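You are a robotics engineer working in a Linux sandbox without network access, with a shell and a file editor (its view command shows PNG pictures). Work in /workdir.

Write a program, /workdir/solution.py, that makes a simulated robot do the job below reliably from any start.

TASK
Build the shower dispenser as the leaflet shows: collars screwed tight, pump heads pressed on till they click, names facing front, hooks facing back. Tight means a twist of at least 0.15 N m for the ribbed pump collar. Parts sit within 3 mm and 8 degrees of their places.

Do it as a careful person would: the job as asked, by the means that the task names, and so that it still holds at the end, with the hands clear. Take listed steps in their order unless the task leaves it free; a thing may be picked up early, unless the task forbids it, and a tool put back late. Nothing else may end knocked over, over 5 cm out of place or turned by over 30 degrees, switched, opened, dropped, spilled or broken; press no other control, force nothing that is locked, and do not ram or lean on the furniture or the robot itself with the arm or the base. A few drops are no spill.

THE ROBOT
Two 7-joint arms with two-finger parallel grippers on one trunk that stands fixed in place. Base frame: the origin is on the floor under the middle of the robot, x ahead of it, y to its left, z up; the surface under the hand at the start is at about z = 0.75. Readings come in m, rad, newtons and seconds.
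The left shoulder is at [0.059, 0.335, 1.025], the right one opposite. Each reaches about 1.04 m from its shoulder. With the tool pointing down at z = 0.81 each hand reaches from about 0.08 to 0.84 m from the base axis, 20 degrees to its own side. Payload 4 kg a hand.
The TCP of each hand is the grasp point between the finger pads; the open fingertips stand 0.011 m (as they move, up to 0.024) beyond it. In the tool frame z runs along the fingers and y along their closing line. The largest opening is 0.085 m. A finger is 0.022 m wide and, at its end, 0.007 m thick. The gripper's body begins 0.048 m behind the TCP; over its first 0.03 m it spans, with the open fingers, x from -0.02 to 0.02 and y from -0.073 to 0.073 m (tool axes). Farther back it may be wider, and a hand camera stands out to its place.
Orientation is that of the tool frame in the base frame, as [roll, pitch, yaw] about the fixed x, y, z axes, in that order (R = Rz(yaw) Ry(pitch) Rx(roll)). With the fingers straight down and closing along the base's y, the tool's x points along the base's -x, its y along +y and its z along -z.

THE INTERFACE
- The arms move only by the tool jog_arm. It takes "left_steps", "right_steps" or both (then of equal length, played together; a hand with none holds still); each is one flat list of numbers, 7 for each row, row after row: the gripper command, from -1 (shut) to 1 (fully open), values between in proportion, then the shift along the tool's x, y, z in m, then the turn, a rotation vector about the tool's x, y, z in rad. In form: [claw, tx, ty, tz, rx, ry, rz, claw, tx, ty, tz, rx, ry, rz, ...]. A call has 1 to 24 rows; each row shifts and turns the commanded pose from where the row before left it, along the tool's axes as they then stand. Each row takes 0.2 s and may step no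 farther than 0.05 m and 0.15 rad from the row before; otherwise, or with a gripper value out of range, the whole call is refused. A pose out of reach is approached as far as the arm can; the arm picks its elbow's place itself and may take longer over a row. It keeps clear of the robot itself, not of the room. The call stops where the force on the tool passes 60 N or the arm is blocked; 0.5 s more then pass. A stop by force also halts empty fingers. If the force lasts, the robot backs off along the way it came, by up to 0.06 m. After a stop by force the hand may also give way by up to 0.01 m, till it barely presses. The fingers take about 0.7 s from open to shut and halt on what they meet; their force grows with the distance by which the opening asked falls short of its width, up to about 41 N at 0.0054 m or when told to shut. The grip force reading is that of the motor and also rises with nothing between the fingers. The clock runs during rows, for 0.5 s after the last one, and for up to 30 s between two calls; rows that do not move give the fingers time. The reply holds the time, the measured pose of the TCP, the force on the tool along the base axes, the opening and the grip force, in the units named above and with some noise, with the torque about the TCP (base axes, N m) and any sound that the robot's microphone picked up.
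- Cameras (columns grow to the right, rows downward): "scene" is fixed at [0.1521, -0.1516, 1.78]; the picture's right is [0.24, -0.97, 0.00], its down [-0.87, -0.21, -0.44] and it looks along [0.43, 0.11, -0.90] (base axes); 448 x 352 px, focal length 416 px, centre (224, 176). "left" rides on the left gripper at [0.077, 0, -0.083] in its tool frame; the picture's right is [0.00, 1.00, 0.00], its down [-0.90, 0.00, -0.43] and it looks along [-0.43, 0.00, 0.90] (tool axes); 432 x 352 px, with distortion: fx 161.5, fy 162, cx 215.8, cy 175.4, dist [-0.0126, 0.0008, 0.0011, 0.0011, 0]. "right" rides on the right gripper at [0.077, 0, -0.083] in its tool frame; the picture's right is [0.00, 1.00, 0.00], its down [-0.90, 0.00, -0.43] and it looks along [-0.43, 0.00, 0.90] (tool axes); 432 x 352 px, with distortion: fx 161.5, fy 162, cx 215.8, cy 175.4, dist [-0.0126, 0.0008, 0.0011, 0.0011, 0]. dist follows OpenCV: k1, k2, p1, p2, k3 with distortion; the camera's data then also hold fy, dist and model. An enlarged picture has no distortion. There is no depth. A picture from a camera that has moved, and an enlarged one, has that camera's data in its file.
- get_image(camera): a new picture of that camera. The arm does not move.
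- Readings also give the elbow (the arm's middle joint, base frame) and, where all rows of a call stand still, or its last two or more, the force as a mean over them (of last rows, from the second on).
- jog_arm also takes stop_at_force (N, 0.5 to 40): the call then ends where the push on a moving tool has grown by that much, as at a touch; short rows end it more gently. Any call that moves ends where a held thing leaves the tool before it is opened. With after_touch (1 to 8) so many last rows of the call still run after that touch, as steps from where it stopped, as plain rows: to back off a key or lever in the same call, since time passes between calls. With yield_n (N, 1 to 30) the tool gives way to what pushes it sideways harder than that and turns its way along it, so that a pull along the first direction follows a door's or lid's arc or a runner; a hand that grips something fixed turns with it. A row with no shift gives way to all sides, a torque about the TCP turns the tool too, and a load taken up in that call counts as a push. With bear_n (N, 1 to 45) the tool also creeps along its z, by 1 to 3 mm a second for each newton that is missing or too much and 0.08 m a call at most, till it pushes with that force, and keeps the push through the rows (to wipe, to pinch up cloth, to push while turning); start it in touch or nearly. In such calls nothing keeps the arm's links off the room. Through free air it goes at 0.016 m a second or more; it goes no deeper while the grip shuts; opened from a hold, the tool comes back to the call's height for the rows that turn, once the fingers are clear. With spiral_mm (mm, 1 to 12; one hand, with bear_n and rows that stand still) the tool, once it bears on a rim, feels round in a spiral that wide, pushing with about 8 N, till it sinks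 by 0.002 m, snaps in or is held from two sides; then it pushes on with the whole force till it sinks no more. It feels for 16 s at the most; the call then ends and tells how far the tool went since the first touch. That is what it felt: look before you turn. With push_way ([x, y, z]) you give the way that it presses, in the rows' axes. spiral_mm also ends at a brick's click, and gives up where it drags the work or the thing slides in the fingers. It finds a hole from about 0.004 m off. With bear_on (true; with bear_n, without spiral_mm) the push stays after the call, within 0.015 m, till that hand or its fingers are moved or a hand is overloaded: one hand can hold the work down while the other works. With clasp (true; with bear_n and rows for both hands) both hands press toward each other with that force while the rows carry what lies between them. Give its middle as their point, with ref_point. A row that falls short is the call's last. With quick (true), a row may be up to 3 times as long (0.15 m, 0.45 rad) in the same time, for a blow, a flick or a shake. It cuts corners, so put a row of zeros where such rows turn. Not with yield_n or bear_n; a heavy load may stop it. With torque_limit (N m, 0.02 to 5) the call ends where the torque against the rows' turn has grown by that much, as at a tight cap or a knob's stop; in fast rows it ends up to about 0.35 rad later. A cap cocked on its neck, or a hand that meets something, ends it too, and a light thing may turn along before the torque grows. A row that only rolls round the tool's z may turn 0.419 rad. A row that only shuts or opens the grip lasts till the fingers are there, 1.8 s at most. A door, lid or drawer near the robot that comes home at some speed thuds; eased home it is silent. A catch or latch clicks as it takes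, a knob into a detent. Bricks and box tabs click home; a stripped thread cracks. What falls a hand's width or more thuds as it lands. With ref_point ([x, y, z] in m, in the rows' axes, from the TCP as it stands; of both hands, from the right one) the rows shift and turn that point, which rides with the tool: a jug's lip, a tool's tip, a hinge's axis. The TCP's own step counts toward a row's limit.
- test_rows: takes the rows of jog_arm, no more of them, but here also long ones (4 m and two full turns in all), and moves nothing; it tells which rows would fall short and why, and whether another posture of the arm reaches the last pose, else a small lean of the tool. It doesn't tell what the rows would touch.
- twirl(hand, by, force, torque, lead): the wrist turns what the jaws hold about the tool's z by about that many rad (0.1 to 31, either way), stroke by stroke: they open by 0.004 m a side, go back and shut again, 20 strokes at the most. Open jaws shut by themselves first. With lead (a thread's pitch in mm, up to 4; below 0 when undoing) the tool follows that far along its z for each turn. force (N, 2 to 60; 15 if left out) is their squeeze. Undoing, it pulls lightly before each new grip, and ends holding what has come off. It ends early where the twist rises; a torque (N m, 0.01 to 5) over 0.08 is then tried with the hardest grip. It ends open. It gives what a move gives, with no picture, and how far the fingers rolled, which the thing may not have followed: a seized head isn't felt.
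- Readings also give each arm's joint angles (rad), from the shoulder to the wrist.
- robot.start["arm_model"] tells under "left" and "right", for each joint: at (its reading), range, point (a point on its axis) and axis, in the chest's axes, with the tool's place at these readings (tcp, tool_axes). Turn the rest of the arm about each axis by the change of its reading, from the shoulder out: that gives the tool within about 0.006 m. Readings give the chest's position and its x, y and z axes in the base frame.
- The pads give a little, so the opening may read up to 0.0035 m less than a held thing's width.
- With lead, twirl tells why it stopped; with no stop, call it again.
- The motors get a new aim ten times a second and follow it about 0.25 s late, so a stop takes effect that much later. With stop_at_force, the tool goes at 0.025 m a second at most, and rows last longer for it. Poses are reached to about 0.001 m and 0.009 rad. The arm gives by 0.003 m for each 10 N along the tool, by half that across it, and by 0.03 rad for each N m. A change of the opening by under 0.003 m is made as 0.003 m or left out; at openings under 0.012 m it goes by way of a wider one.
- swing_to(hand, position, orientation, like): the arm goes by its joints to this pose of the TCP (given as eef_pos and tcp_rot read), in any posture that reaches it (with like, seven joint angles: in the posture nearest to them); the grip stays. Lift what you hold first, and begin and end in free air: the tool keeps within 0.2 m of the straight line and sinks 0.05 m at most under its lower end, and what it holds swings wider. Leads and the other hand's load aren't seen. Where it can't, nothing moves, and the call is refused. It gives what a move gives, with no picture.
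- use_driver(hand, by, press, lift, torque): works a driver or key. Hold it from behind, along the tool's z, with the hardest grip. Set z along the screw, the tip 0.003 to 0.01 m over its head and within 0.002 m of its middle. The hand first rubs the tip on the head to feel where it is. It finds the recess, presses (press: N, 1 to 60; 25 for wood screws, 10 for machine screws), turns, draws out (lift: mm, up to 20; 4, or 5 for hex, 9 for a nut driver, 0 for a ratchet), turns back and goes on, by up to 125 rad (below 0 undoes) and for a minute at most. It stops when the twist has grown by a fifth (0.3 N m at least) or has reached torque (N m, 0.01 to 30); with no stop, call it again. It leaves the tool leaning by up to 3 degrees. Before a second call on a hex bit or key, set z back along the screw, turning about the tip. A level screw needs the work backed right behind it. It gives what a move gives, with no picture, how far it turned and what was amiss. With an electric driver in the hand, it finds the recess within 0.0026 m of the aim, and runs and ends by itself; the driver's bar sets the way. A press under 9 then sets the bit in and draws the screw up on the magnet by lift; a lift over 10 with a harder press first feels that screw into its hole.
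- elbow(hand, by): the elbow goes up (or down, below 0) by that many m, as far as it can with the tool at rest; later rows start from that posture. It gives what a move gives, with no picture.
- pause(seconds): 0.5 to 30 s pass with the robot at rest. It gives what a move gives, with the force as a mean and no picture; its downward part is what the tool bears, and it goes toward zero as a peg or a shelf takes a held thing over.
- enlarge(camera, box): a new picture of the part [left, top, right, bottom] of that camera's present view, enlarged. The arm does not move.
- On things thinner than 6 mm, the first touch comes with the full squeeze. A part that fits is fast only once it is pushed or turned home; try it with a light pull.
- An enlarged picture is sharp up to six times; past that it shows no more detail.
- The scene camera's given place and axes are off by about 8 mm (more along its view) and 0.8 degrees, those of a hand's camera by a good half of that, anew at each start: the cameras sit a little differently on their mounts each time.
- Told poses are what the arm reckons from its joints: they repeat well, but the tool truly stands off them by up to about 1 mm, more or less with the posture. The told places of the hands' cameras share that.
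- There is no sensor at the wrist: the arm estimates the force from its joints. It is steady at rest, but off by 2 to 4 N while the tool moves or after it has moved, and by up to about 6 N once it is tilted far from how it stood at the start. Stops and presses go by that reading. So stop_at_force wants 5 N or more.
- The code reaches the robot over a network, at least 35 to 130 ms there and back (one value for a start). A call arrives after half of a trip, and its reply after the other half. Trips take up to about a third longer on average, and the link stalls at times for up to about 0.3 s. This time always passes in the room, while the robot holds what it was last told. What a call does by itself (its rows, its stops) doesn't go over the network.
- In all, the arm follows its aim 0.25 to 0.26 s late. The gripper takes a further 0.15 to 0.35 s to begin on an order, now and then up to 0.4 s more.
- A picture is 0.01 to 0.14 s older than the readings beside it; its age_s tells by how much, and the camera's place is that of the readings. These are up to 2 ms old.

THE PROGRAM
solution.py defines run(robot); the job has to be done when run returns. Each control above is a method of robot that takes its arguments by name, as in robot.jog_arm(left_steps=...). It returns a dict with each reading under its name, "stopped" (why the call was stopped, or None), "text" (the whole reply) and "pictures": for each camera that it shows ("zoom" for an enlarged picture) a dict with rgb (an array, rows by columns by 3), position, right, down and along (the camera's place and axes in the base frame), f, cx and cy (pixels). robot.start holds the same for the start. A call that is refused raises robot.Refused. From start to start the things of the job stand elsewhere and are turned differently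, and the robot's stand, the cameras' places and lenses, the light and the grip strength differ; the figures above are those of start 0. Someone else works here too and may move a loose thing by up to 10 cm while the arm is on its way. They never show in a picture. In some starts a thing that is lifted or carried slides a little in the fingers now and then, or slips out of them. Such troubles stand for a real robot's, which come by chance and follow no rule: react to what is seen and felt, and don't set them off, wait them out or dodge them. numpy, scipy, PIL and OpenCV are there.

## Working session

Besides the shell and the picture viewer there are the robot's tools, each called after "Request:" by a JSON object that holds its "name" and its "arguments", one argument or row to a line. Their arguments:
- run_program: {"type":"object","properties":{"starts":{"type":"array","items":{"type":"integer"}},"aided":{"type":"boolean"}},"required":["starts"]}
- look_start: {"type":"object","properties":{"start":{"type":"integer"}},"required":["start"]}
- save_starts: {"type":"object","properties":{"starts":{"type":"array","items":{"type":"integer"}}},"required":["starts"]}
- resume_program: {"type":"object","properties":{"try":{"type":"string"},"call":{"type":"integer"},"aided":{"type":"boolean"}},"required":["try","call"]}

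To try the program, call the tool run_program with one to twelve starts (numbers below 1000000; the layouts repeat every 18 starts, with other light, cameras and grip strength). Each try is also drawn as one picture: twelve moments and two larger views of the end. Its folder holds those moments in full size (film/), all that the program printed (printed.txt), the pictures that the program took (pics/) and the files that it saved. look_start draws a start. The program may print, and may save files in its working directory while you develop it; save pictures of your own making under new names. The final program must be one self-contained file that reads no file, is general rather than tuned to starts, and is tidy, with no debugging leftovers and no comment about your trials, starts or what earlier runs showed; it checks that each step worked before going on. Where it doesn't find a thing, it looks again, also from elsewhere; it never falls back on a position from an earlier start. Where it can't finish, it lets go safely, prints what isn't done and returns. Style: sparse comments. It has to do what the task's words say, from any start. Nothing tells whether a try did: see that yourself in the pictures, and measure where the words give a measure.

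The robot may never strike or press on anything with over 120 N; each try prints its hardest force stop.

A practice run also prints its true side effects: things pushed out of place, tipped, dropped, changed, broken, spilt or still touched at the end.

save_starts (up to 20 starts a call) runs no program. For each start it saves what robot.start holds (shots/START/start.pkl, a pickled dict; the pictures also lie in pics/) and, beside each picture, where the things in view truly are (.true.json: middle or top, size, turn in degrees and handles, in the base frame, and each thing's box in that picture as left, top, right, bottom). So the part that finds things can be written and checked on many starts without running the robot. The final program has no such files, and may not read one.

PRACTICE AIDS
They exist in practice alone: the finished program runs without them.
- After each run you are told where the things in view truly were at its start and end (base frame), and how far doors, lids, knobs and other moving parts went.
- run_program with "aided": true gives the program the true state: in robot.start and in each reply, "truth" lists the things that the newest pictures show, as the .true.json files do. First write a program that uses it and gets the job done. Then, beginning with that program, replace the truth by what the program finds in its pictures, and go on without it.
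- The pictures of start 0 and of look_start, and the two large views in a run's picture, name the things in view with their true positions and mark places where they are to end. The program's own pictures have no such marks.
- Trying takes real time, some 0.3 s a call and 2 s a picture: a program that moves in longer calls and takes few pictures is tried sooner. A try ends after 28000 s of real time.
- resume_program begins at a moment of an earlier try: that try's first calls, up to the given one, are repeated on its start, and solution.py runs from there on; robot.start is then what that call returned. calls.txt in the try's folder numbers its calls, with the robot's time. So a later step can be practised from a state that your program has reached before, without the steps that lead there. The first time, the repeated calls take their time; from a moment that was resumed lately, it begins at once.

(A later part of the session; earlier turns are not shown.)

```bash
cd /workdir && cat src/d_hand.py
```

```text
class Link:
    """The robot and its newest readings."""

    def __init__(self, robot):
        self.robot, self.readings, self.heard = robot, robot.start, ""

    def do(self, control, **arguments):
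        self.readings = getattr(self.robot, control)(**arguments)
        self.heard += str(self.readings.get("heard", ""))
        return self.readings


class Hand:
    CAMERA = frame([0.077, 0, -0.083], np.array([[0, -0.903, -0.430], [1, 0, 0], [0, -0.430, 0.903]]))
    WRIST, REACH = 0.3095, 0.734  # from the tool back to the wrist, and from the shoulder to the wrist

    def __init__(self, link, name):
        self.link, self.name, self.side = link, name, 1 if name == "left" else -1
        self.shoulder, self.mount = np.array([0.06, 0.33 * self.side, 1.025]), np.zeros(6)
        self.aim, self.claw = self.pose, 1.0
        self.base = None  # the base's pose as this hand's camera and arm have it
        self.part = self.hold = None  # what it holds, and that part's pose in the tool frame
        self.width = 0.0

    def reading(self, key):
        return self.link.readings[f"{self.name}_{key}"]

    @property
    def pose(self):
        axes = Rotation.from_euler("xyz", self.reading("tcp_rot")).as_matrix()
        return frame(self.reading("eef_pos"), axes)

    @property
    def opening(self):
        return self.reading("opening")

    @property
    def load(self):
        return self.pose @ self.hold

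    def attitude(self, pose):
        """The tool's lean from straight down, and its yaw counted within the wrist's range."""
        lean = swing(-Z, pose[:3, 2])
        return turn_vector(lean), self.side * 2.35 + wrap(heading(lean.T @ pose[:3, :3] @ DOWN) - self.side * 2.35)

    def least_yaw(self, place):
        """How far the hand must be turned outward at a place for its last joint to stay in range."""
        x, y, _ = place - self.shoulder
        return np.arctan2(self.side * y, x) - 0.24

    def within_reach(self, pose, spare=0.0):
        """The pose, drawn toward the shoulder on its level if the arm is too short for it."""
        arm = pose[:3, 3] - self.WRIST * pose[:3, 2] - self.shoulder
        share = np.sqrt(max(0, (self.REACH - spare) ** 2 - arm[2] ** 2)) / np.hypot(*arm[:2])
        return shifted(pose, arm * [1, 1, 0] * min(0, share - 1))

    def suits(self, pose):
        """Whether the arm and the wrist can take up the pose."""
        lean, yaw = self.attitude(pose)
        least, spare = self.least_yaw(pose[:3, 3]), 0.6 * max(0, np.linalg.norm(lean) - 0.2)
        outward, above = unit((pose[:3, 3] - self.shoulder) * [1, 1, 0]), shifted(pose, 0.06 * Z)
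        return (least + spare < self.side * yaw < min(least, 0) + 5.3 - spare and np.linalg.norm(lean) < 58 * DEG
                and pose[:3, 2] @ outward > -0.38 and np.array_equal(self.within_reach(above, 0.01), above))

    def easy(self, place):
        return downward(place, self.side * max(0, self.least_yaw(place) + 0.3))

    def send(self, poses, **options):
        """Plays the poses as rows. True if the arm was stopped on the way."""
        for first in range(0, len(poses), 24):
            batch, rows, start = poses[first:first + 24], [], self.aim
            for pose in batch:
                step = inverse(self.aim) @ pose
                rows += [self.claw, *step[:3, 3], *turn_vector(step[:3, :3])]
                self.aim = pose
            stopped = self.link.do("jog_arm", **{f"{self.name}_steps": [float(v) for v in rows]}, **options)["stopped"]
            if stopped and self.part and "left the tool" in stopped:
                self.aim = self.pose
                self.lose()
            if stopped:
                way = unit(self.aim[:3, 3] - start[:3, 3])
                on_line = shifted(start, way * (way @ (self.pose[:3, 3] - start[:3, 3])))
                self.aim = on_line if self.near(on_line) else self.pose
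                return True
        return False

    def near(self, pose, slack=1.0):
        off = inverse(self.pose) @ pose
        return (np.linalg.norm(off[:3, 3]) < 1.8 * MM * slack
                and np.linalg.norm(turn_vector(off[:3, :3])) < 0.016 * slack)

    def path(self, targets, step):
        poses, start = [], self.aim
        lean, yaw = self.attitude(start)
        wrist = self.side * (2.5 - self.reading("joint angles")[6])
        yaw = wrist + wrap(yaw - wrist)
        for target in targets:
            new_lean, new_yaw = self.attitude(target)
            way = target[:3, 3] - start[:3, 3]
            angle = np.linalg.norm(new_lean - lean) + abs(new_yaw - yaw)
            n = int(max(1, np.ceil(np.linalg.norm(way) / step), np.ceil(angle / 0.135)))
            for t in np.arange(1, n + 1) / n:
                axes = turn(lean + t * (new_lean - lean)) @ turn(Z * (yaw + t * (new_yaw - yaw))) @ DOWN
                poses.append(frame(start[:3, 3] + t * way, axes))
            start, lean, yaw = target, new_lean, new_yaw
        return poses

    def go(self, *targets, step=0.04):
        """Moves through free air to the last target and comes to rest there."""
        targets = [self.within_reach(target) for target in targets]
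        for _ in range(4):
            if self.send(self.path(targets, step) + [targets[-1]] * 2):
                raise Lost(f"the {self.name} arm met something")
            if not self.near(self.aim):
                self.send([self.aim] * 4)
            if self.near(self.aim):
                return
            self.aim, targets = self.pose, targets[-1:]
        if not self.near(targets[-1], 3):
            raise Lost(f"the {self.name} arm can't reach its place")

    def trim(self, point, place, ways=(1, 1, 0)):
        """Brings a point fixed to the tool to a place. The arm ignores steps much under a millimetre."""
        for tolerance in (0.5 * MM, 1.1 * MM):
            error = (place - apply(self.pose, point)) * ways
            if np.linalg.norm(error) > tolerance:
                self.send([shifted(self.aim, error)] * 2)

    def feel(self, by, force=6, step=2 * MM):
        """Moves till a touch. True if there was one."""
        return self.send(self.path([shifted(self.aim, by)], step), stop_at_force=force)

    def push(self, way, force):
        """Presses straight down. A load bends the arm outward, so past the way to go the aim leans back."""
        there = shifted(self.aim, -way * Z)
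        outward = unit((there[:3, 3] - self.shoulder) * [1, 1, 0])
        poses = self.path([there, shifted(there, -0.032 * (Z + 0.15 * outward))], 3 * MM)
        self.send(poses, **({"stop_at_force": force} if force <= 40 else {}))

    def grip(self, opening):
        self.claw = float(np.clip(opening / 0.0425 - 1, -1, 1))
        self.send([self.aim])

    def take(self):
        """Shuts the fingers on something of the expected width, afresh if it squashes. True if it is held."""
        for _ in range(5):
            self.grip(0)
            opening = self.opening
            if abs(opening - self.width) < 3.5 * MM:
                return True
            self.grip(self.width + 12 * MM)
            if not 0.5 * self.width < opening < self.width:
                break
        return False

    def lose(self):
        part, self.part = self.part, None
        raise Slipped(f"the {part} has slipped out")

    def check_grip(self):
        if self.opening < 0.6 * self.width:
            self.lose()

    def let_go(self):
        self.part = None
        self.grip(self.width + 9 * MM)

    def sight_pads(self):
        """Corrects the camera's mount sideways by where the shut pads appear."""
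        view = self.look(apply(self.pose, PADS.cloud))
        view.fingers = Shape()
        pose = fit(PADS, view.tool, [view], [0.5 * MM, 2 * MM, 0.5 * MM, 0, 0, 0], view.tool[:3, :3], 2 * MM)
        if support(PADS, pose, [view]) > 0.4:
            self.mount[0] -= (inverse(view.tool) @ pose)[1, 3]

    def look(self, points, border=8 * MM):
        """An enlarged picture that takes in the points."""
        points = np.reshape(points, (-1, 3))
        camera = self.pose @ self.CAMERA @ frame(self.mount[:3], turn(self.mount[3:]))
        local = apply(inverse(camera), points)
        depth = np.maximum(local[:, 2:], 0.02)
        size, f = np.array([432, 352]), 161.5
        low = np.clip(((local[:, :2] - border) / depth).min(0) * f + size / 2, 0, size)
        high = np.clip(((local[:, :2] + border) / depth).max(0) * f + size / 2, 0, size)
        half = size * np.clip(((high - low) / size).max(), 1 / 6, 0.9) / 2
        middle = np.clip((low + high) / 2, half, size - half)
        box = [int(round(v)) for v in (*(middle - half), *(middle + half))]
        picture = self.link.robot.enlarge(camera=self.name, box=box)["pictures"]["zoom"]
        return View(picture, self.mount, self.pose, self.opening)
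```

```bash
cd /workdir && sed -n 1,380p src/e_job.py
```

```text
SLANTS = (0, 40, 90, 140)  # of the grasps, from the part's top
THREAD = 2.55 * WHOLE  # how far a collar turns before it meets its seat
STEPS = ([(kind, column) for kind in (PLATES, BOTTLES, SEALS) for column in (-1, 0, 1)]
         + [(kind, column) for kind in (PUMPS, COLLARS, HEADS) for column in (1, 0, -1)] + [(HOOKS, 1), (HOOKS, -1)])


def corners(centre, half):
    return np.asarray(centre) + np.array(list(itertools.product((-1, 1), repeat=3))) * half


def square_grid(span, step, heights=(0,)):
    steps = np.arange(-span, span + step / 2, step)
    return np.array(list(itertools.product(steps, steps, heights)))


def spun(pose, angle):
    return pose @ frame(axes=turn(Z * angle))


def lowest(shape, pose):
    return apply(pose, shape.cloud)[:, 2].min()


def alike(pose, other):
    off = inverse(pose) @ other
    return np.linalg.norm(off[:3, 3]) < 0.015 and np.linalg.norm(turn_vector(off[:3, :3])) < 35 * DEG


def gap_between(shape, pose, other, at):
    relative = inverse(pose) @ at
    return min(shape.gap(apply(relative, other.cloud)).min(), other.gap(apply(inverse(relative), shape.cloud)).min())


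class Job:
    def __init__(self, robot):
        self.link = Link(robot)
        self.left, self.right = Hand(self.link, "left"), Hand(self.link, "right")
        self.steps, self.order, self.site = list(STEPS), None, None
        self.parts = []
        self.vacant = []  # (kind, pose) for each emptied holder
        self.misses = []  # parts that weren't where they had been seen
        self.blocked = []  # poses that a hand couldn't get to

    def hand_for(self, kind):
        return self.left if kind in (PLATES, BOTTLES, SEALS) else self.right

    def colour_for(self, kind, column):
        return self.order[1 - column] if kind in (PLATES, BOTTLES) else None

    def loose(self, kind, colour):
        return [p for p in self.parts if p.kind is kind and p.colour == colour and not p.seated]

    def fitted(self, kind, column):
        return next((p for p in self.parts if p.seated and p.kind is kind and p.column == column), None)

    # Getting about

    def level(self, hand):
        return hand.base[2, 3] - BASE_HEIGHT

    def obstacles(self, hand, *but):
        holders = [(kind.stored.holder, shifted(pose, -kind.stored.height * Z)) for kind, pose in self.vacant]
        return ([(p.kind.shape, p.pose) for p in self.parts if p not in but] + holders
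                + [(BASE, hand.base), (SHEET, self.site @ SHEET_IN_BASE)])

    def clearance(self, hand, shape, pose, *but):
        """The room round a shape, up to 30 mm."""
        cloud = apply(pose, shape.cloud)
        near = [(other, at) for other, at in self.obstacles(hand, *but)
                if cdist(cloud, apply(at, other.middle[None])).min() < other.radius + 0.04]
        return min([0.03] + [gap_between(shape, pose, *thing) for thing in near])

    def skyline(self, hand):
        """A function that tells how high things stand within 25 mm of given points."""
        def cells(points):
            return tuple(np.clip((points[:, :2] + (0, 1)) / (5 * MM), 0, 399).astype(int).T)

        things = np.vstack([apply(at, shape.cloud) for shape, at in self.obstacles(hand)])
        heights = np.full((400, 400), self.level(hand) + (0 if hand.part else 0.134))
        np.maximum.at(heights, cells(things), things[:, 2])
        heights = cv2.dilate(heights, cv2.getStructuringElement(cv2.MORPH_ELLIPSE, (11, 11)))
        return lambda points: heights[cells(points)]

    def travel(self, hand, target):
        """Across, over whatever stands near the way. A load goes low, beside things and away from the table's edge."""
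        start, middle, level, skyline = hand.aim, hand.base[0, 3], self.level(hand), self.skyline(hand)
        load = apply(hand.hold, hand.part.kind.shape.cloud) if hand.part else np.zeros((1, 3))
        points, step = np.vstack([gripper(hand.opening).cloud, load]), 0.025 if hand.part else 0.04
        turning = np.linalg.norm(turn_vector(start[:3, :3].T @ target[:3, :3])) > 0.6
        lanes = [np.minimum((start[0, 3], target[0, 3]), middle + 0.14 if turning else np.inf)]
        if hand.part:
            lanes += [(middle + x, middle + x) for x in np.arange(-0.1, 0.13, 0.02)]
        routes = []
        for first, second in lanes:
            bends = [frame([x, pose[1, 3], start[2, 3]], pose[:3, :3])
                     for x, pose in ((first, start), (second, target), (target[0, 3], target))]
            poses = [start] + hand.path(bends, step)
            needs = [(skyline(apply(pose, points)) - points @ pose[2, :3]).max() + 0.018 for pose in poses]
            heights = np.maximum.accumulate(needs + [-1])[1:].clip(min(start[2, 3], target[2, 3]))
            poses = [shifted(pose, (height - pose[2, 3]) * Z) for pose, height in zip(poses, heights)]
            loads = [apply(pose, load) for pose in poses]
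            risk = sum(1 + (at[:, 2].min() - level) / 0.04 + 2 * (skyline(at).max() > level + 5 * MM)
                       + 3 * (at[:, 0].mean() < middle - 0.07) for at in loads)
            routes.append((risk, poses))
        poses = min(routes, key=lambda route: route[0])[1]
        hand.go(*(hand.within_reach(pose, 8 * MM) for pose in (*poses, target)), step=1.2 * step)

    def park(self, hand):
        self.travel(hand, hand.easy(self.site[:3, 3] + [-0.06, hand.side * 0.33, 0.22]))

    # Finding the base, the order and the parts

    def find_base(self):
        hands = (self.left, self.right)
        level = 0.76
        for attempt in range(3):
            views = [hand.look(corners([0.56, hand.pose[1, 3] - hand.side * 0.18, level], [0.15, 0.3, 0]))
                     for hand in hands]
            guesses = candidates(BASE, Rest(34), level, views, (0.36, -0.4), (0.76, 0.4), grid=5 * MM,
                                 yaws=np.arange(-30, 31, 3) * DEG, tile=0.2)
            for _, pose in guesses[:6]:
                poses = [fit(BASE, pose, [view], [0.01, 0.01, 0.01, 0.02, 0.02, 0.05], reach=8 * MM) for view in views]
                if max(support(BASE, pose, [view]) for pose, view in zip(poses, views)) > 0.5:
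                    self.left.base, self.right.base = (frame(p[:3, 3], turn(Z * heading(p))) for p in poses)
                    self.site = self.left.base
                    return
            for hand in hands:
                hand.go(downward([0.52 + 0.06 * attempt, hand.side * 0.2, 1.05]))
        raise Trouble("the base isn't found")

    def calibrate(self, hand):
        """Finds the base and the camera's mount together, from round the base and a touch on its top."""
        views, seen = [], []
        yaw = heading(hand.base)
        shifts = square_grid(16 * MM, 2 * MM, np.arange(-8, 9, 4) * MM)
        for place, twist in (((0.02, 0, 0.11), HALF), ((0.02, 0, 0.11), QUARTER), ((0.02, 0, 0.11), 0),
                             ((0.07, -0.06, 0.06), 0), ((0.07, 0.06, 0.06), 0)):
            target = downward(apply(hand.base, place), yaw + hand.side * twist)
            hand.go(hand.within_reach(target, 0.015)) if twist < HALF else self.travel(hand, target)
            view = hand.look(apply(hand.base, BASE.cloud))
            scores = match(BASE, [hand.base], shifts, [view], 1.5 * MM, points_used=300)
            pose = fit(BASE, shifted(hand.base, shifts[scores.argmax()]), [view], [5 * MM] * 3 + [0.02] * 3,
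                       reach=4 * MM)
            if support(BASE, pose, [view]) > 0.45:
                views.append(view)
                seen.append(apply(inverse(view.camera) @ pose, BASE.cloud[::10]))
        if len(views) < 3:
            raise Trouble("the base isn't seen well enough")

        def misfit(x):
            wanted = apply(frame(x[6:9], turn(Z * x[9])), BASE.cloud[::10])
            gaps = [apply(v.told @ frame(x[:3], turn(x[3:6])), p) - wanted for v, p in zip(views, seen)]
            return np.r_[np.ravel(gaps) / MM, x[:3] / (4 * MM), x[3:6] / 0.01]

        x = least_squares(misfit, np.r_[hand.mount, hand.base[:3, 3], yaw], x_scale=MM).x
        hand.mount[:], hand.base = x[:6], frame(x[6:9], turn(Z * x[9]))
        hand.grip(0)
        hand.go(*(downward(apply(hand.base, [-0.012, 0.11 * hand.side, z]), yaw) for z in (0.065, 0.045)))
        if not hand.feel(-0.045 * Z, 5):
            raise Trouble("the base isn't felt")
        rise = hand.pose[2, 3] - finger_reach(0) + 0.2 * MM - hand.base[2, 3]
        hand.go(shifted(hand.aim, 0.06 * Z))
        hand.mount[:3] += rise * views[0].told[2, :3]
        hand.base = fit(BASE, shifted(hand.base, rise * Z), views, [2 * MM, 2 * MM, 0, 0, 0, 0.01], reach=2 * MM,
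                        mount_spread=[2 * MM] * 3 + [0.01] * 3)
        if support(BASE, hand.base, views) < 0.45:
            raise Trouble("the camera can't be calibrated")
        hand.sight_pads()
        self.site = hand.base

    def base_in_view(self, hand, span):
        """The quality and the pose of the base in a new picture, sought within the span of where it was."""
        def others(pose):
            return [(hand.part.kind.shape, hand.load)] + [(p.kind.shape, pose @ p.in_base)
                                                          for p in self.parts if p.seated]

        def judged(pose):
            pose = fit(BASE, pose, [view], [2 * MM, 2 * MM, 0, 0, 0, 0.02], others=others(pose))
            return support(BASE, pose, [view], others=others(pose)), pose

        view = hand.look(apply(hand.base, BASE.cloud), span - 15 * MM)
        best = judged(hand.base)
        if best[0] < 0.5:
            shifts, poses = square_grid(span, 2 * MM), [spun(hand.base, a * DEG) for a in range(-20, 21)]
            scores = match(BASE, poses, shifts, [view], 1.5 * MM, others=others(hand.base), points_used=150)
            i, k = np.unravel_index(scores.argmax(), scores.shape)
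            moved = judged(shifted(poses[i], shifts[k]))
            if moved[0] > best[0] + 0.07:
                return moved
        return best

    def check_base(self, hand):
        """The base stands loose, so it is looked at before each part goes on. True if it is about where it was."""
        quality, pose = self.base_in_view(hand, 0.03)
        near = quality > 0.38
        if not near:
            hand.go(hand.within_reach(shifted(hand.aim, 0.07 * Z), 8 * MM))
            quality, pose = self.base_in_view(hand, 0.12)
            if quality < 0.38:
                raise Lost("the base isn't seen")
        move = pose @ inverse(hand.base)
        near &= np.linalg.norm(apply(pose, BASE.cloud) - apply(hand.base, BASE.cloud), axis=1).max() < 10 * MM
        self.left.base, self.right.base = move @ self.left.base, move @ self.right.base
        for part in self.parts:
            if part.seated:
                part.pose = hand.base @ part.in_base
        return near

    def read_leaflet(self, hand):
        """The colours from left to right, by the largest drawing that shows the three side by side."""
        for aside, height in ((-0.06, 0.15), (0.04, 0.18), (-0.14, 0.2)):
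            lean = turn(Z * heading(hand.base)) @ turn(-0.5 * Y) @ DOWN
            self.travel(hand, frame(apply(hand.base, [0.06, aside, height]), lean))
            view = hand.look(apply(hand.base, corners([0.21, 0, 0], [0.03, 0.22, 0.04])))
            blobs = []
            for colour in COLOURS:
                mask = np.uint8(view.tint(colour, 0.65 * COLOURS[colour][2]))
                _, _, stats, centres = cv2.connectedComponentsWithStats(mask)
                blobs.append([(colour, c, max(s[2:4])) for s, c in zip(stats[1:], centres[1:]) if s[4] > 30])
            rows = []
            for three in itertools.product(*blobs):
                names, centres, sizes = zip(*sorted(three, key=lambda blob: -blob[1][0]))
                size, (first, second) = np.mean(sizes), np.diff(centres, axis=0)
                if (np.ptp(sizes) < 0.3 * size and np.linalg.norm(first - second) < 0.3 * size
                        and size < -first[0] < 2 * size and abs(first[1]) < 0.5 * size):
                    rows.append((size, names))
            if rows:
                return max(rows)[1]
        raise Trouble("the leaflet can't be read")

    def side_of(self, hand, inner):
        """The corners of the hand's stretch of the table, from `inner` beside the base's middle outward."""
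        ends = self.site[:2, 3] + [[-0.19, hand.side * inner], [0.27, hand.side * 0.57]]
        return ends.min(0), ends.max(0)

    def overview(self, hand, low, high, height):
        """Pictures from above that show each place between two corners from several sides."""
        views, level, (inner, outer) = [], self.level(hand), self.side_of(hand, -0.1)
        count = np.maximum(2, np.round((high - low) / 0.15)).astype(int)
        for i, k in itertools.product(*map(range, count)):
            x, y = low + (high - low) * (np.array([i, count[1] - 1 - k if i % 2 else k]) + 0.5) / count
            place = np.clip([x + 0.03, y], inner, outer - [0.11, 0])
            self.travel(hand, hand.easy(np.r_[place, level + height]))
            if hand.claw < 1:
                hand.grip(0.085)
            views.append(hand.look(corners([x, y, level], [0.13, 0.16, 0]), 0))
        return views

    def needed(self, kind, colour):
        return sum(k is kind and self.colour_for(k, column) == colour for k, column in self.steps)

    def times_missed(self, part):
        return sum(p.kind is part.kind and np.linalg.norm(p.middle - part.middle) < 0.01 for p in self.misses)

    def doubt(self, hand, part):
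        """The straight edges of the base and of the table can pass for a part in its holder."""
        foot = apply(inverse(hand.base), part.pose[None, :3, 3])
        unlikely = part.rest.holder is not None and (BASE.gap(foot)[0] < 0.01 or foot[0, 0] < -0.125)
        return 0.2 * unlikely + 0.1 * self.times_missed(part)

    def survey(self, hand, low, high, height=0.2, lost=None):
        """Checks the hand's loose parts between two corners and seeks the missing. A `lost` kind may lie anyhow."""
        views, level = self.overview(hand, low, high, height), self.level(hand)
        kinds = [k for k in (BOTTLES, PLATES, SEALS, PUMPS, HOOKS, COLLARS, HEADS) if self.hand_for(k) is hand]
        for part in [p for p in self.parts if p.kind in kinds and not p.seated]:
            if (abs(part.middle[:2] - (low + high) / 2) < (high - low) / 2 - 0.02).all():
                again = refined(part.kind, part.rest, level, part.pose, views, part.colour,
                                others=self.obstacles(hand, part))
                part.pose, part.quality = again.pose, again.quality
                if part.quality < (0.48 if part.kind is lost else 0.33):
                    self.parts.remove(part)
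        for kind, colour in itertools.product(kinds, (*self.order, None)):
            count = self.needed(kind, colour) - len(self.loose(kind, colour))
            if count > 0:
                found = spot(kind, level, views, low, high, colour, self.obstacles(hand), kind is lost)
                for part in found:
                    part.quality -= self.doubt(hand, part)
                self.parts += [p for p in sorted(found, key=lambda p: -p.quality)[:count] if p.quality > 0.35]

    def search(self, hand, kind, colour, place, height):
        """Looks round the place, and then over the hand's whole side, till no part of that sort is missing."""
        for low, high in ((place[:2] - 0.14, place[:2] + 0.14), self.side_of(hand, -0.16)):
            self.survey(hand, low, high, height, kind)
            if sum(p.quality > 0.48 for p in self.loose(kind, colour)) >= self.needed(kind, colour):
                return

    # Picking up and setting down

    def grasp_for(self, hand, part, pose, slant, *but):
        """The room round the best grasp of about that slant on the part in that pose, and the grasp."""
        kind, options = part.kind, []
        grasps = [grasp for grasp in kind.grasps if abs(grasp.slant - slant) <= 10]
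        wish = QUARTER if kind is BOTTLES else max(0, hand.least_yaw(pose[:3, 3]) + 0.2)
        for grasp in grasps:
            tool, shape = pose @ grasp.pose, gripper(grasp.width + 12 * MM, 50)
            if (hand.suits(tool) and lowest(shape, tool) > lowest(kind.shape, pose) - 0.5 * MM
                    and not any(alike(tool, other) for other in self.blocked)):
                room = self.clearance(hand, shape, tool, part, *but)
                awkward = abs(hand.side * hand.attitude(tool)[1] - wish) - 3 * tool[2, 0]
                options.append((min(room, 6 * MM) - awkward * MM, room, grasp))
        return max(options, key=lambda option: option[0])[1:] if options else (-1, None)

    def miss(self, part, why):
        self.parts.remove(part)
        self.misses.append(part)
        raise Lost(f"the {part} {why}")

    def look_closely(self, hand, part, must_see=True):
        level = self.level(hand)
        view = hand.look(part.cloud[part.cloud[:, 2] > level + part.rest.hidden], 12 * MM)
        tries = [refined(part.kind, part.rest, level, shifted(part.pose, shift * 3 * MM), [view], part.colour)
                 for shift in (0 * X, X, -X, Y, -Y)]
        best = max(tries, key=lambda again: again.quality)
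        if best.quality > 0.42 - 0.06 * self.times_missed(part):
            part.pose, part.quality = best.pose, best.quality
        elif must_see:
            self.miss(part, "isn't where it was")

    def look_from_above(self, hand, part):
        self.travel(hand, hand.easy(part.middle + 0.12 * Z))
        self.look_closely(hand, part)

    def look_in_hand(self, hand, also=()):
        """Finds how the held part sits in the fingers now. Returns the picture."""
        hand.check_grip()
        cloud = apply(hand.load, hand.part.kind.shape.cloud)
        view = hand.look(np.vstack([cloud, cloud - 6 * MM * Z, np.reshape(also, (-1, 3))]))
        hand.hold, hand.part.quality = held_pose(hand.part.kind, hand.hold, view)
        return view

    def pick(self, hand, part, slant=0):
        if slant:
            self.look_from_above(hand, part)
        kind, grasp = part.kind, self.grasp_for(hand, part, part.pose, slant)[1]
        if not grasp:
            self.miss(part, "can't be got at")
        tool, hand.width = part.pose @ grasp.pose, grasp.width
        back = (tool[2, 3] - part.cloud[:, 2].max() - 0.04) / tool[2, 2] * -tool[:3, 2]
        hand.grip(grasp.width + 12 * MM)
        self.travel(hand, shifted(tool, back))
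        self.look_closely(hand, part, must_see=not slant)
        tool = part.pose @ grasp.pose
        hand.go(shifted(tool, back - 8 * MM * unit(back)))
        if not hand.feel((tool - hand.aim)[:3, 3], step=5 * MM):
            hand.trim(np.zeros(3), tool[:3, 3], (1, 1, 0.6))
        blocked = np.linalg.norm((hand.pose - tool)[:3, 3]) > (8 if kind is BOTTLES else 3) * MM
        if blocked or not hand.take():
            self.blocked += [tool] * int(blocked and self.times_missed(part) > 0)
            hand.go(shifted(hand.aim, back))
            self.miss(part, "isn't gripped")
        self.parts.remove(part)
        hand.part, hand.hold = part, inverse(hand.pose) @ part.pose
        hand.hold[1, 3] -= apply(hand.hold, grasp.pose[:3, 3])[1]
        way = Z
        if part.rest.holder:
            way = part.pose[:3, 2]
            foot = apply(part.pose, Z * part.rest.hidden / 2)[:2]
            self.vacant.append((kind, frame([*foot, self.level(hand) + part.rest.height], turn(Z * heading(part.pose)))))
        hand.go(shifted(hand.aim, max(0.012, part.rest.hidden + 0.008) * way), step=8 * MM)
        view = self.look_in_hand(hand)
        if kind is PLATES:
            side, letters = lettering(hand.load, view)
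            if (side > 0) == (letters is not None):
                hand.hold = spun(hand.hold, HALF)

    def places_for(self, hand, rest, away_from):
        """Poses in which the held part could be left to rest that way."""
        kind = hand.part.kind
        twists = np.arange(0, WHOLE, (rest.period if rest.holder else kind.period) or 15 * DEG)
        if rest.holder:
            return [spun(pose, twist) for owner, pose in self.vacant if owner is kind for twist in twists]
        attitude = min((rest.axes @ turn(Z * twist) for twist in twists),
                       key=lambda axes: (axes @ hand.hold[:3, :3].T)[2, 2])
        turns = [turn(Z * yaw) @ attitude for yaw in np.arange(0, WHOLE, 30 * DEG)]
        poses = []
        for x, y in itertools.product(np.arange(-0.11, 0.13, 0.045), np.arange(0.36, -0.01, -0.045)):
            place = self.site[:3, 3] * [1, 1, 0] + [x, hand.side * y, self.level(hand) + rest.height]
            in_the_way = away_from and (y < 0.2 or np.linalg.norm((place - away_from.middle)[:2]) < 0.12)
```

```bash
cd /workdir && sed -n 380,740p src/e_job.py
```

```text
            in_the_way = away_from and (y < 0.2 or np.linalg.norm((place - away_from.middle)[:2]) < 0.12)
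            if not in_the_way and self.clearance(hand, SEAL, frame(place)) > 0.02:
                poses += [frame(place - axes @ kind.shape.middle * [1, 1, 0], axes) for axes in turns]
        return poses

    def free_place(self, hand, away_from):
        """A pose and a rest for the held part: upright if the hold allows, else lying, to be taken at a slant."""
        part, kind, shape = hand.part, hand.part.kind, gripper(hand.width + 12 * MM)
        for rest in (kind.standing or kind.stored, *kind.lying):
            options = []
            for pose in self.places_for(hand, rest, away_from):
                tool = pose @ inverse(hand.hold)
                fall = self.level(hand) - lowest(shape, tool)
                if fall < (0.012 if rest in kind.lying else 2 * MM) and hand.suits(tool):
                    room = self.clearance(hand, shape, shifted(tool, max(0, fall) * Z))
                    if not rest.holder:
                        room = min(room, self.clearance(hand, kind.shape, pose) - 5 * MM)
                    far = np.linalg.norm((pose - hand.load)[:2, 3])
                    options.append((room + 0.02 * tool[0, 2] - max(0, fall) - 0.03 * far, room, pose))
            for _, room, pose in sorted(options, key=lambda option: -option[0]):
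                if room > 2 * MM and self.grasp_for(hand, part, pose, 40 if rest in kind.lying else 0)[0] > 3 * MM:
                    return pose, rest
        raise Trouble(f"there is no room to put the {part} down")

    def put_down(self, hand, away_from=None):
        part, (pose, rest) = hand.part, self.free_place(hand, away_from)
        depth = part.kind.entry if rest.holder else 0
        self.travel(hand, shifted(pose @ inverse(hand.hold), (depth + 0.022) * Z))
        self.look_in_hand(hand)
        tool = pose @ inverse(hand.hold)
        hand.go(shifted(tool, (max(depth, self.level(hand) - lowest(gripper(hand.opening), tool)) + 6 * MM) * Z))
        if rest.holder:
            self.lower_in(hand, pose)
            self.vacant = [(kind, at) for kind, at in self.vacant if not np.allclose(at[:3, 3], pose[:3, 3])]
            pose = pose @ frame(axes=rest.axes)
        else:
            hand.feel(-0.02 * Z, 5, 1.5 * MM)
        part.pose, part.rest = shifted(pose, (hand.load - pose)[:3, 3] * [1, 1, 0]), rest
        self.parts.append(part)
        hand.let_go()
        hand.go(hand.aim @ frame(-0.07 * Z), step=0.015)

    def find_top(self, hand, plate):
        """The letters lie in a plate's upper half. One that lies on them has most likely fallen forward."""
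        self.look_from_above(hand, plate)
        letters = lettering(plate.pose, hand.look(plate.cloud))[1]
        upside_down = plate.pose[0, 2] > 0 if letters is None else letters < PLATE.middle[2]
        if upside_down:
            plate.pose = plate.pose @ frame(2 * PLATE.middle, turn(X * HALF))

    def drag(self, hand, part):
        """Draws a part that lies too close to something into the open, under the shut fingertips."""
        def room(way):
            gaps = [self.clearance(hand, part.kind.shape, shifted(part.pose, share * way), part) for share in (0.3, 1)]
            return sum(gaps) - 0.1 * abs(part.middle[0] + way[0] - hand.base[0, 3] - 0.02)

        way = max((0.04 * turn(Z * a * DEG)[:, 0] for a in range(0, 360, 20)), key=room)
        depths = part.kind.shape.gap(apply(inverse(part.pose), part.middle + np.outer(np.arange(50), MM * Z)))
        top, shape, options = part.middle + np.argmax(depths > 0.5 * MM) * MM * Z, gripper(0), []
        for lean, yaw in itertools.product((0, 0.3, 0.6), np.arange(0, WHOLE, 30 * DEG)):
            axes = turn(lean * np.cross(Z, unit(way))) @ turn(Z * yaw) @ DOWN
            points = shape.cloud @ axes.T
            tool = frame(top - points[points[:, 2] < points[:, 2].min() + MM].mean(0), axes)
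            if hand.suits(tool):
                gap = min(self.clearance(hand, shape, shifted(tool, share * way), part) for share in (0, 1))
                options.append((min(gap, 6 * MM) - MM * (lean + 0.2 * abs(hand.attitude(tool)[1])), gap, tool))
        _, gap, tool = max(options, key=lambda option: option[0], default=(0, 0, None))
        if gap > 0:
            hand.grip(0)
            self.travel(hand, shifted(tool, 0.015 * Z))
            if hand.feel(-0.025 * Z, 5):
                hand.send(hand.path([shifted(hand.aim, way)], 3 * MM), bear_n=6)
            hand.aim = hand.pose
            hand.go(shifted(hand.aim, 0.05 * Z))

    def moves_for(self, hand, part):
        """Parts to move, each with a slant to take it at, so that this one can be taken from its top."""
        bottles = [p for p in self.parts if p.kind is BOTTLES and p is not part and not p.seated
                   and np.linalg.norm(p.middle - part.middle) < 0.15]
        for slant in SLANTS:
            room = self.grasp_for(hand, part, part.pose, slant)[0]
            yield room, part, slant
            for bottle in bottles:
                if self.grasp_for(hand, part, part.pose, slant, bottle)[0] > room + MM:
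                    yield from ((self.grasp_for(hand, bottle, bottle.pose, s)[0], bottle, s) for s in SLANTS)

    def make_ready(self, hand, part):
        """Stands the part up, or makes room round it, till it can be taken from its top."""
        if part.kind is PLATES and abs(part.pose[2, 2]) < 0.5:
            self.find_top(hand, part)
        upright = part.rest.holder or part.kind is BOTTLES and part.pose[2, 2] > 0.9
        for _ in range(5):
            move = next((move for least in ((2 * MM, -2 * MM) if upright or self.times_missed(part) else (2 * MM,))
                         for room, *move in self.moves_for(hand, part) if room > least), None)
            if move == [part, 0]:
                return
            if not move:
                break
            self.pick(hand, *move)
            self.put_down(hand, None if move[0] is part else part)
        if not part.rest.holder:
            self.drag(hand, part)
        self.miss(part, "can't be got at")

    # Fitting

    def seat_for(self, hand, kind, column):
        seat = hand.base @ frame(kind.seat + Y * column * (113 if kind is HOOKS else PITCH) * MM)
        if kind in GOES_ON:
            below = self.fitted(GOES_ON[kind][0], column)
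            seat[:2, 3] = apply(below.pose, Z * below.kind.top)[:2]
        return seat

    def tool_over(self, hand, seat, height):
        """The tool's pose that holds its part so high over the point of entry, turned as suits the wrist."""
        kind = hand.part.kind
        wish = hand.side * QUARTER if kind is BOTTLES else 0
        poses = [spun(seat, twist) @ inverse(hand.hold) for twist in np.arange(0, WHOLE, kind.period or DEG)]
        return shifted(min(poses, key=lambda pose: abs(hand.attitude(pose)[1] - wish)), (kind.entry + height) * Z)

    def aim_at(self, hand, column):
        """Carries the held part over its seat and looks at it and at what it goes on. Returns the seat."""
        kind = hand.part.kind
        aside = 14 * MM * hand.side * Y * (kind is HEADS)  # else the spout hides the pump's stem
        for _ in range(2):
            self.travel(hand, shifted(self.tool_over(hand, self.seat_for(hand, kind, column), 0.028), aside))
            if self.check_base(hand):
                break
        if kind not in GOES_ON:
            self.look_in_hand(hand)
            return self.seat_for(hand, kind, column)
        below = self.fitted(GOES_ON[kind][0], column)
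        shape, floor = below.kind.shape, below.pose[2, 3] + GOES_ON[kind][1]
        view = self.look_in_hand(hand, below.cloud[below.cloud[:, 2] > floor])
        load, shifts = [(kind.shape, hand.load)], square_grid(4 * MM, 0.5 * MM)
        scores = match(shape, [below.pose], shifts, [view], 0.3 * MM, floor, load, 150)
        least = 0.3
        for shift, reach in ((0 * X, 2 * MM), (shifts[scores.argmax()], MM)):
            pose = fit(shape, shifted(hand.base @ below.in_base, shift), [view], [MM, MM, 0, 0, 0, 0], reach=reach,
                       floor=floor, others=load)
            quality = support(shape, pose, [view], floor, load)
            if quality > least:
                least, below.pose = quality + 0.04, pose
        below.in_base = inverse(hand.base) @ below.pose
        return self.seat_for(hand, kind, column)

    def height_over(self, hand, seat):
        return hand.load[2, 3] - seat[2, 3]

    def lower_in(self, hand, seat):
        """Lowers the held part till it is past every rim, trying round about where it meets one."""
        kind, rings = hand.part.kind, [(0, 1), (0.8, 6), (1.6, 8), (2.4, 10)]
        offsets = [r * MM * turn(Z * WHOLE * (k + i / 2) / n)[:, 0] for i, (r, n) in enumerate(rings) for k in range(n)]
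        for count, offset in enumerate(offsets):
            hand.trim(hand.hold[:3, 3], seat[:3, 3] + offset)
            hand.feel(-Z * (self.height_over(hand, seat) + 4 * MM))
            if self.height_over(hand, seat) < kind.inside:
                return
            hand.check_grip()
            if count % 6 == 0:
                self.look_in_hand(hand)
                if self.height_over(hand, seat) < kind.inside:
                    return
            hand.send([shifted(hand.aim, Z * max(2.5 * MM, kind.entry - self.height_over(hand, seat)))] * 3)
        raise Lost(f"the {hand.part} doesn't go in")

    def twist(self, hand, step, rows, torque):
        """Turns the held collar, bearing on it so that the base stays put. True if the torque stopped it."""
        hand.aim = hand.pose
        stopped = hand.send([spun(hand.aim, step * k) for k in range(rows)], bear_n=15, torque_limit=torque)
        hand.aim = hand.pose
        return stopped

    def tighten(self, hand):
        """Turns on in small steps while the twist grows. Returns its reading, which holds about 0.15 N m of friction."""
        torques = [0]
        for count in range(11):
            self.twist(hand, 0.025, 4, 0.8)
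            torques.append(hand.reading("ft_torque")[2])
            if np.mean(torques[-2:]) > 0.52 or count >= 3 and max(torques[-2:]) < 0.22:
                break
        return np.mean(torques[-2:])

    def regrip(self, hand):
        """Turns the open hand back. It rises first, since bearing down leaves the arm's aim too low."""
        place = hand.pose
        hand.grip(hand.width + 10 * MM)
        hand.go(shifted(place, 0.015 * Z))
        hand.go(downward(place[:3, 3] + 0.015 * Z), downward(place[:3, 3]), step=5 * MM)
        if not hand.take():
            raise Trouble("the collar isn't gripped")

    def screw(self, hand, seat):
        turned = 0
        for _ in range(30):
            start = hand.reading("joint angles")[6]
            if start < -1.6:
                self.regrip(hand)
                continue
            stopped = self.twist(hand, 0.18, min(24, int((start + 2.1) / 0.18) + 1), 0.26)
            torque = self.tighten(hand) if stopped else 0
            turned += start - hand.reading("joint angles")[6]
            tight = torque > (0.36 if turned > THREAD else 0.52)
            if tight and (turned > 9 or self.height_over(hand, seat) < 3 * MM):
                return
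            if tight:  # it is cocked on its thread
                self.twist(hand, -0.18, 2 + int((2.5 - hand.reading("joint angles")[6]) / 0.18), 1.0)
                turned = 0
        raise Trouble("the collar doesn't get tight")

    def is_home(self, kind, height):
        return height < 2.2 * MM and (kind is not HEADS or "snap" in self.link.heard)

    def press(self, hand, part):
        """Feels the part's top with the shut fingertips and presses it home. Returns how far it stays proud."""
        kind = part.kind
        home = frame(apply(part.pose, Z * kind.top) + finger_reach(0) * Z, turn(Z * hand.attitude(hand.aim)[1]) @ DOWN)

        def gauge(above):
            hand.go(shifted(home, above * Z))
            hand.feel((home - hand.aim)[:3, 3] - 5 * MM * Z, step=3 * MM)
            return hand.pose[2, 3] - home[2, 3]

        hand.grip(0)
        proud = gauge(kind.entry + 0.012)
        for force in {PUMPS: (40, 50), HEADS: (40, 50)}.get(kind, (15,)):
            if not -2 * MM < proud < kind.inside + 2 * MM:
                break
            hand.push(max(0, proud), force)
            proud = gauge(max(0, proud) + 5 * MM)
            if self.is_home(kind, proud):
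                break
        hand.go(shifted(home, (max(0, proud) + 0.02) * Z))
        return proud

    def inspect(self, hand, part):
        """Whether the part is seen in its seat."""
        kind, seat = part.kind, part.pose
        floor = seat[2, 3] + kind.hidden
        view = hand.look(part.cloud[part.cloud[:, 2] > floor])
        spread = [MM, MM, 0.2 * MM, 0.005, 0.02 if kind is HOOKS else 0.002, 0.03 if kind.period else 0]
        leans = [seat @ frame(axes=turn(Y * a * DEG)) for a in ((0, 1.5, 3) if kind is HOOKS else (0,))]
        poses = [fit(kind.shape, pose, [view], spread, floor=floor, pivot=seat[:3, 3]) for pose in leans]
        part.quality, pose = max(((support(kind.shape, p, [view], floor), p) for p in poses), key=lambda e: e[0])
        if part.quality < 0.45 or np.linalg.norm(pose[:3, 3] - seat[:3, 3]) > 2.5 * MM:
            return False
        part.pose, part.in_base = pose, inverse(hand.base) @ pose
        return True

    def leave_perched(self, hand, part, height):
        part.pose, part.in_base = shifted(part.pose, height * Z), None
        part.rest = Rest((part.pose[2, 3] - self.level(hand)) / MM, period=part.kind.period, play=5)

    def put(self, hand, column):
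        """Fits the held part and checks it. False if it is left loose over its seat, to be taken again."""
        part, kind = hand.part, hand.part.kind
        seat, fell, self.link.heard = self.seat_for(hand, kind, column), False, ""
        try:
            seat = self.aim_at(hand, column)
            hand.go(self.tool_over(hand, seat, 6 * MM), step=0.012)
            self.lower_in(hand, seat)
        except Slipped:
            fell = True
            if np.linalg.norm((hand.load - seat)[:2, 3]) > 0.02:
                raise
        hand.part, part.pose, part.column, part.in_base = None, seat, column, inverse(hand.base) @ seat
        self.parts.append(part)
        if kind is COLLARS and not fell:
            self.screw(hand, seat)
        for force in () if fell else {PUMPS: (30, 40), HEADS: (30,), SEALS: (), COLLARS: ()}.get(kind, (14,)):
            if self.height_over(hand, seat) > 2 * MM:
                hand.push(0 if kind is HEADS else self.height_over(hand, seat), force)
        home = not fell and self.is_home(kind, self.height_over(hand, seat))
        hand.let_go()
        hand.go(shifted(hand.aim, Z * max(0, part.cloud[:, 2].max() + 0.045 - hand.aim[2, 3])), step=0.015)
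        if fell and kind in (COLLARS, HEADS):
            self.leave_perched(hand, part, 7 * MM)
            return False
        if kind is COLLARS or home and kind is not SEALS and self.inspect(hand, part):
            return True
        proud = self.press(hand, part)
        if proud < -2 * MM:
            self.miss(part, "isn't in its seat")
        if proud > 2.5 * MM and kind is PUMPS:
            raise Trouble("a pump is stuck above its seat")
        if proud > 2.5 * MM:
            self.leave_perched(hand, part, proud)
            return False
        self.inspect(hand, part)
        return True

    def free_hand(self, hand):
        hand.aim = hand.pose
        if hand.part:
            self.put_down(hand)
        elif hand.claw < 1:
            hand.let_go()

    def mount_part(self, hand, kind, column):
        colour, mishap = self.colour_for(kind, column), None
        for attempt in range(9):
            try:
                if mishap is not None:
                    self.free_hand(hand)
                    self.search(hand, kind, colour, mishap, 0.19 + 0.015 * (attempt % 4))
                    mishap = None
                if not self.loose(kind, colour):
                    raise Lost(f"no {kind.name} is found")
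                part = min(self.loose(kind, colour), key=lambda p: abs(p.middle[1] - hand.base[1, 3]))
                self.make_ready(hand, part)
                self.pick(hand, part)
                if self.put(hand, column):
                    return
            except Lost as lost:
                if self.fitted(kind, column):
                    raise
                print(f"Looking again, as {lost}.")
                mishap = hand.pose[:3, 3]
        raise Trouble(f"a {kind.name} can't be fitted")

    def build(self):
        left, right = self.left, self.right
        self.find_base()
        self.park(left)
        self.calibrate(right)
        self.order = self.read_leaflet(right)
        self.survey(right, *self.side_of(right, 0.11))
        self.park(right)
        self.calibrate(left)
        self.survey(left, *self.side_of(left, 0.11))
        hand = left
        while self.steps:
            kind, column = self.steps[0]
            if self.hand_for(kind) is not hand:
                self.park(hand)
                hand = self.hand_for(kind)
            self.mount_part(hand, kind, column)
            del self.steps[0]
        self.park(hand)

    def give_up(self):
        """Puts down what is held and draws the hands clear."""
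        for hand in (self.left, self.right) if self.site is not None else ():
            try:
                self.free_hand(hand)
                self.park(hand)
            except (Trouble, self.link.robot.Refused) as trouble:
                print(f"The {hand.name} hand isn't clear, as {trouble}.")


def run(robot):
    job = Job(robot)
    try:
        job.build()
    except (Trouble, robot.Refused) as trouble:
        places = {1: "left", 0: "middle", -1: "right"}
        print(f"Stopped, as {trouble}. Not done:",
              ", ".join(f"the {places[column]} {kind.name}" for kind, column in job.steps) or "clearing the hands")
        job.give_up()
```

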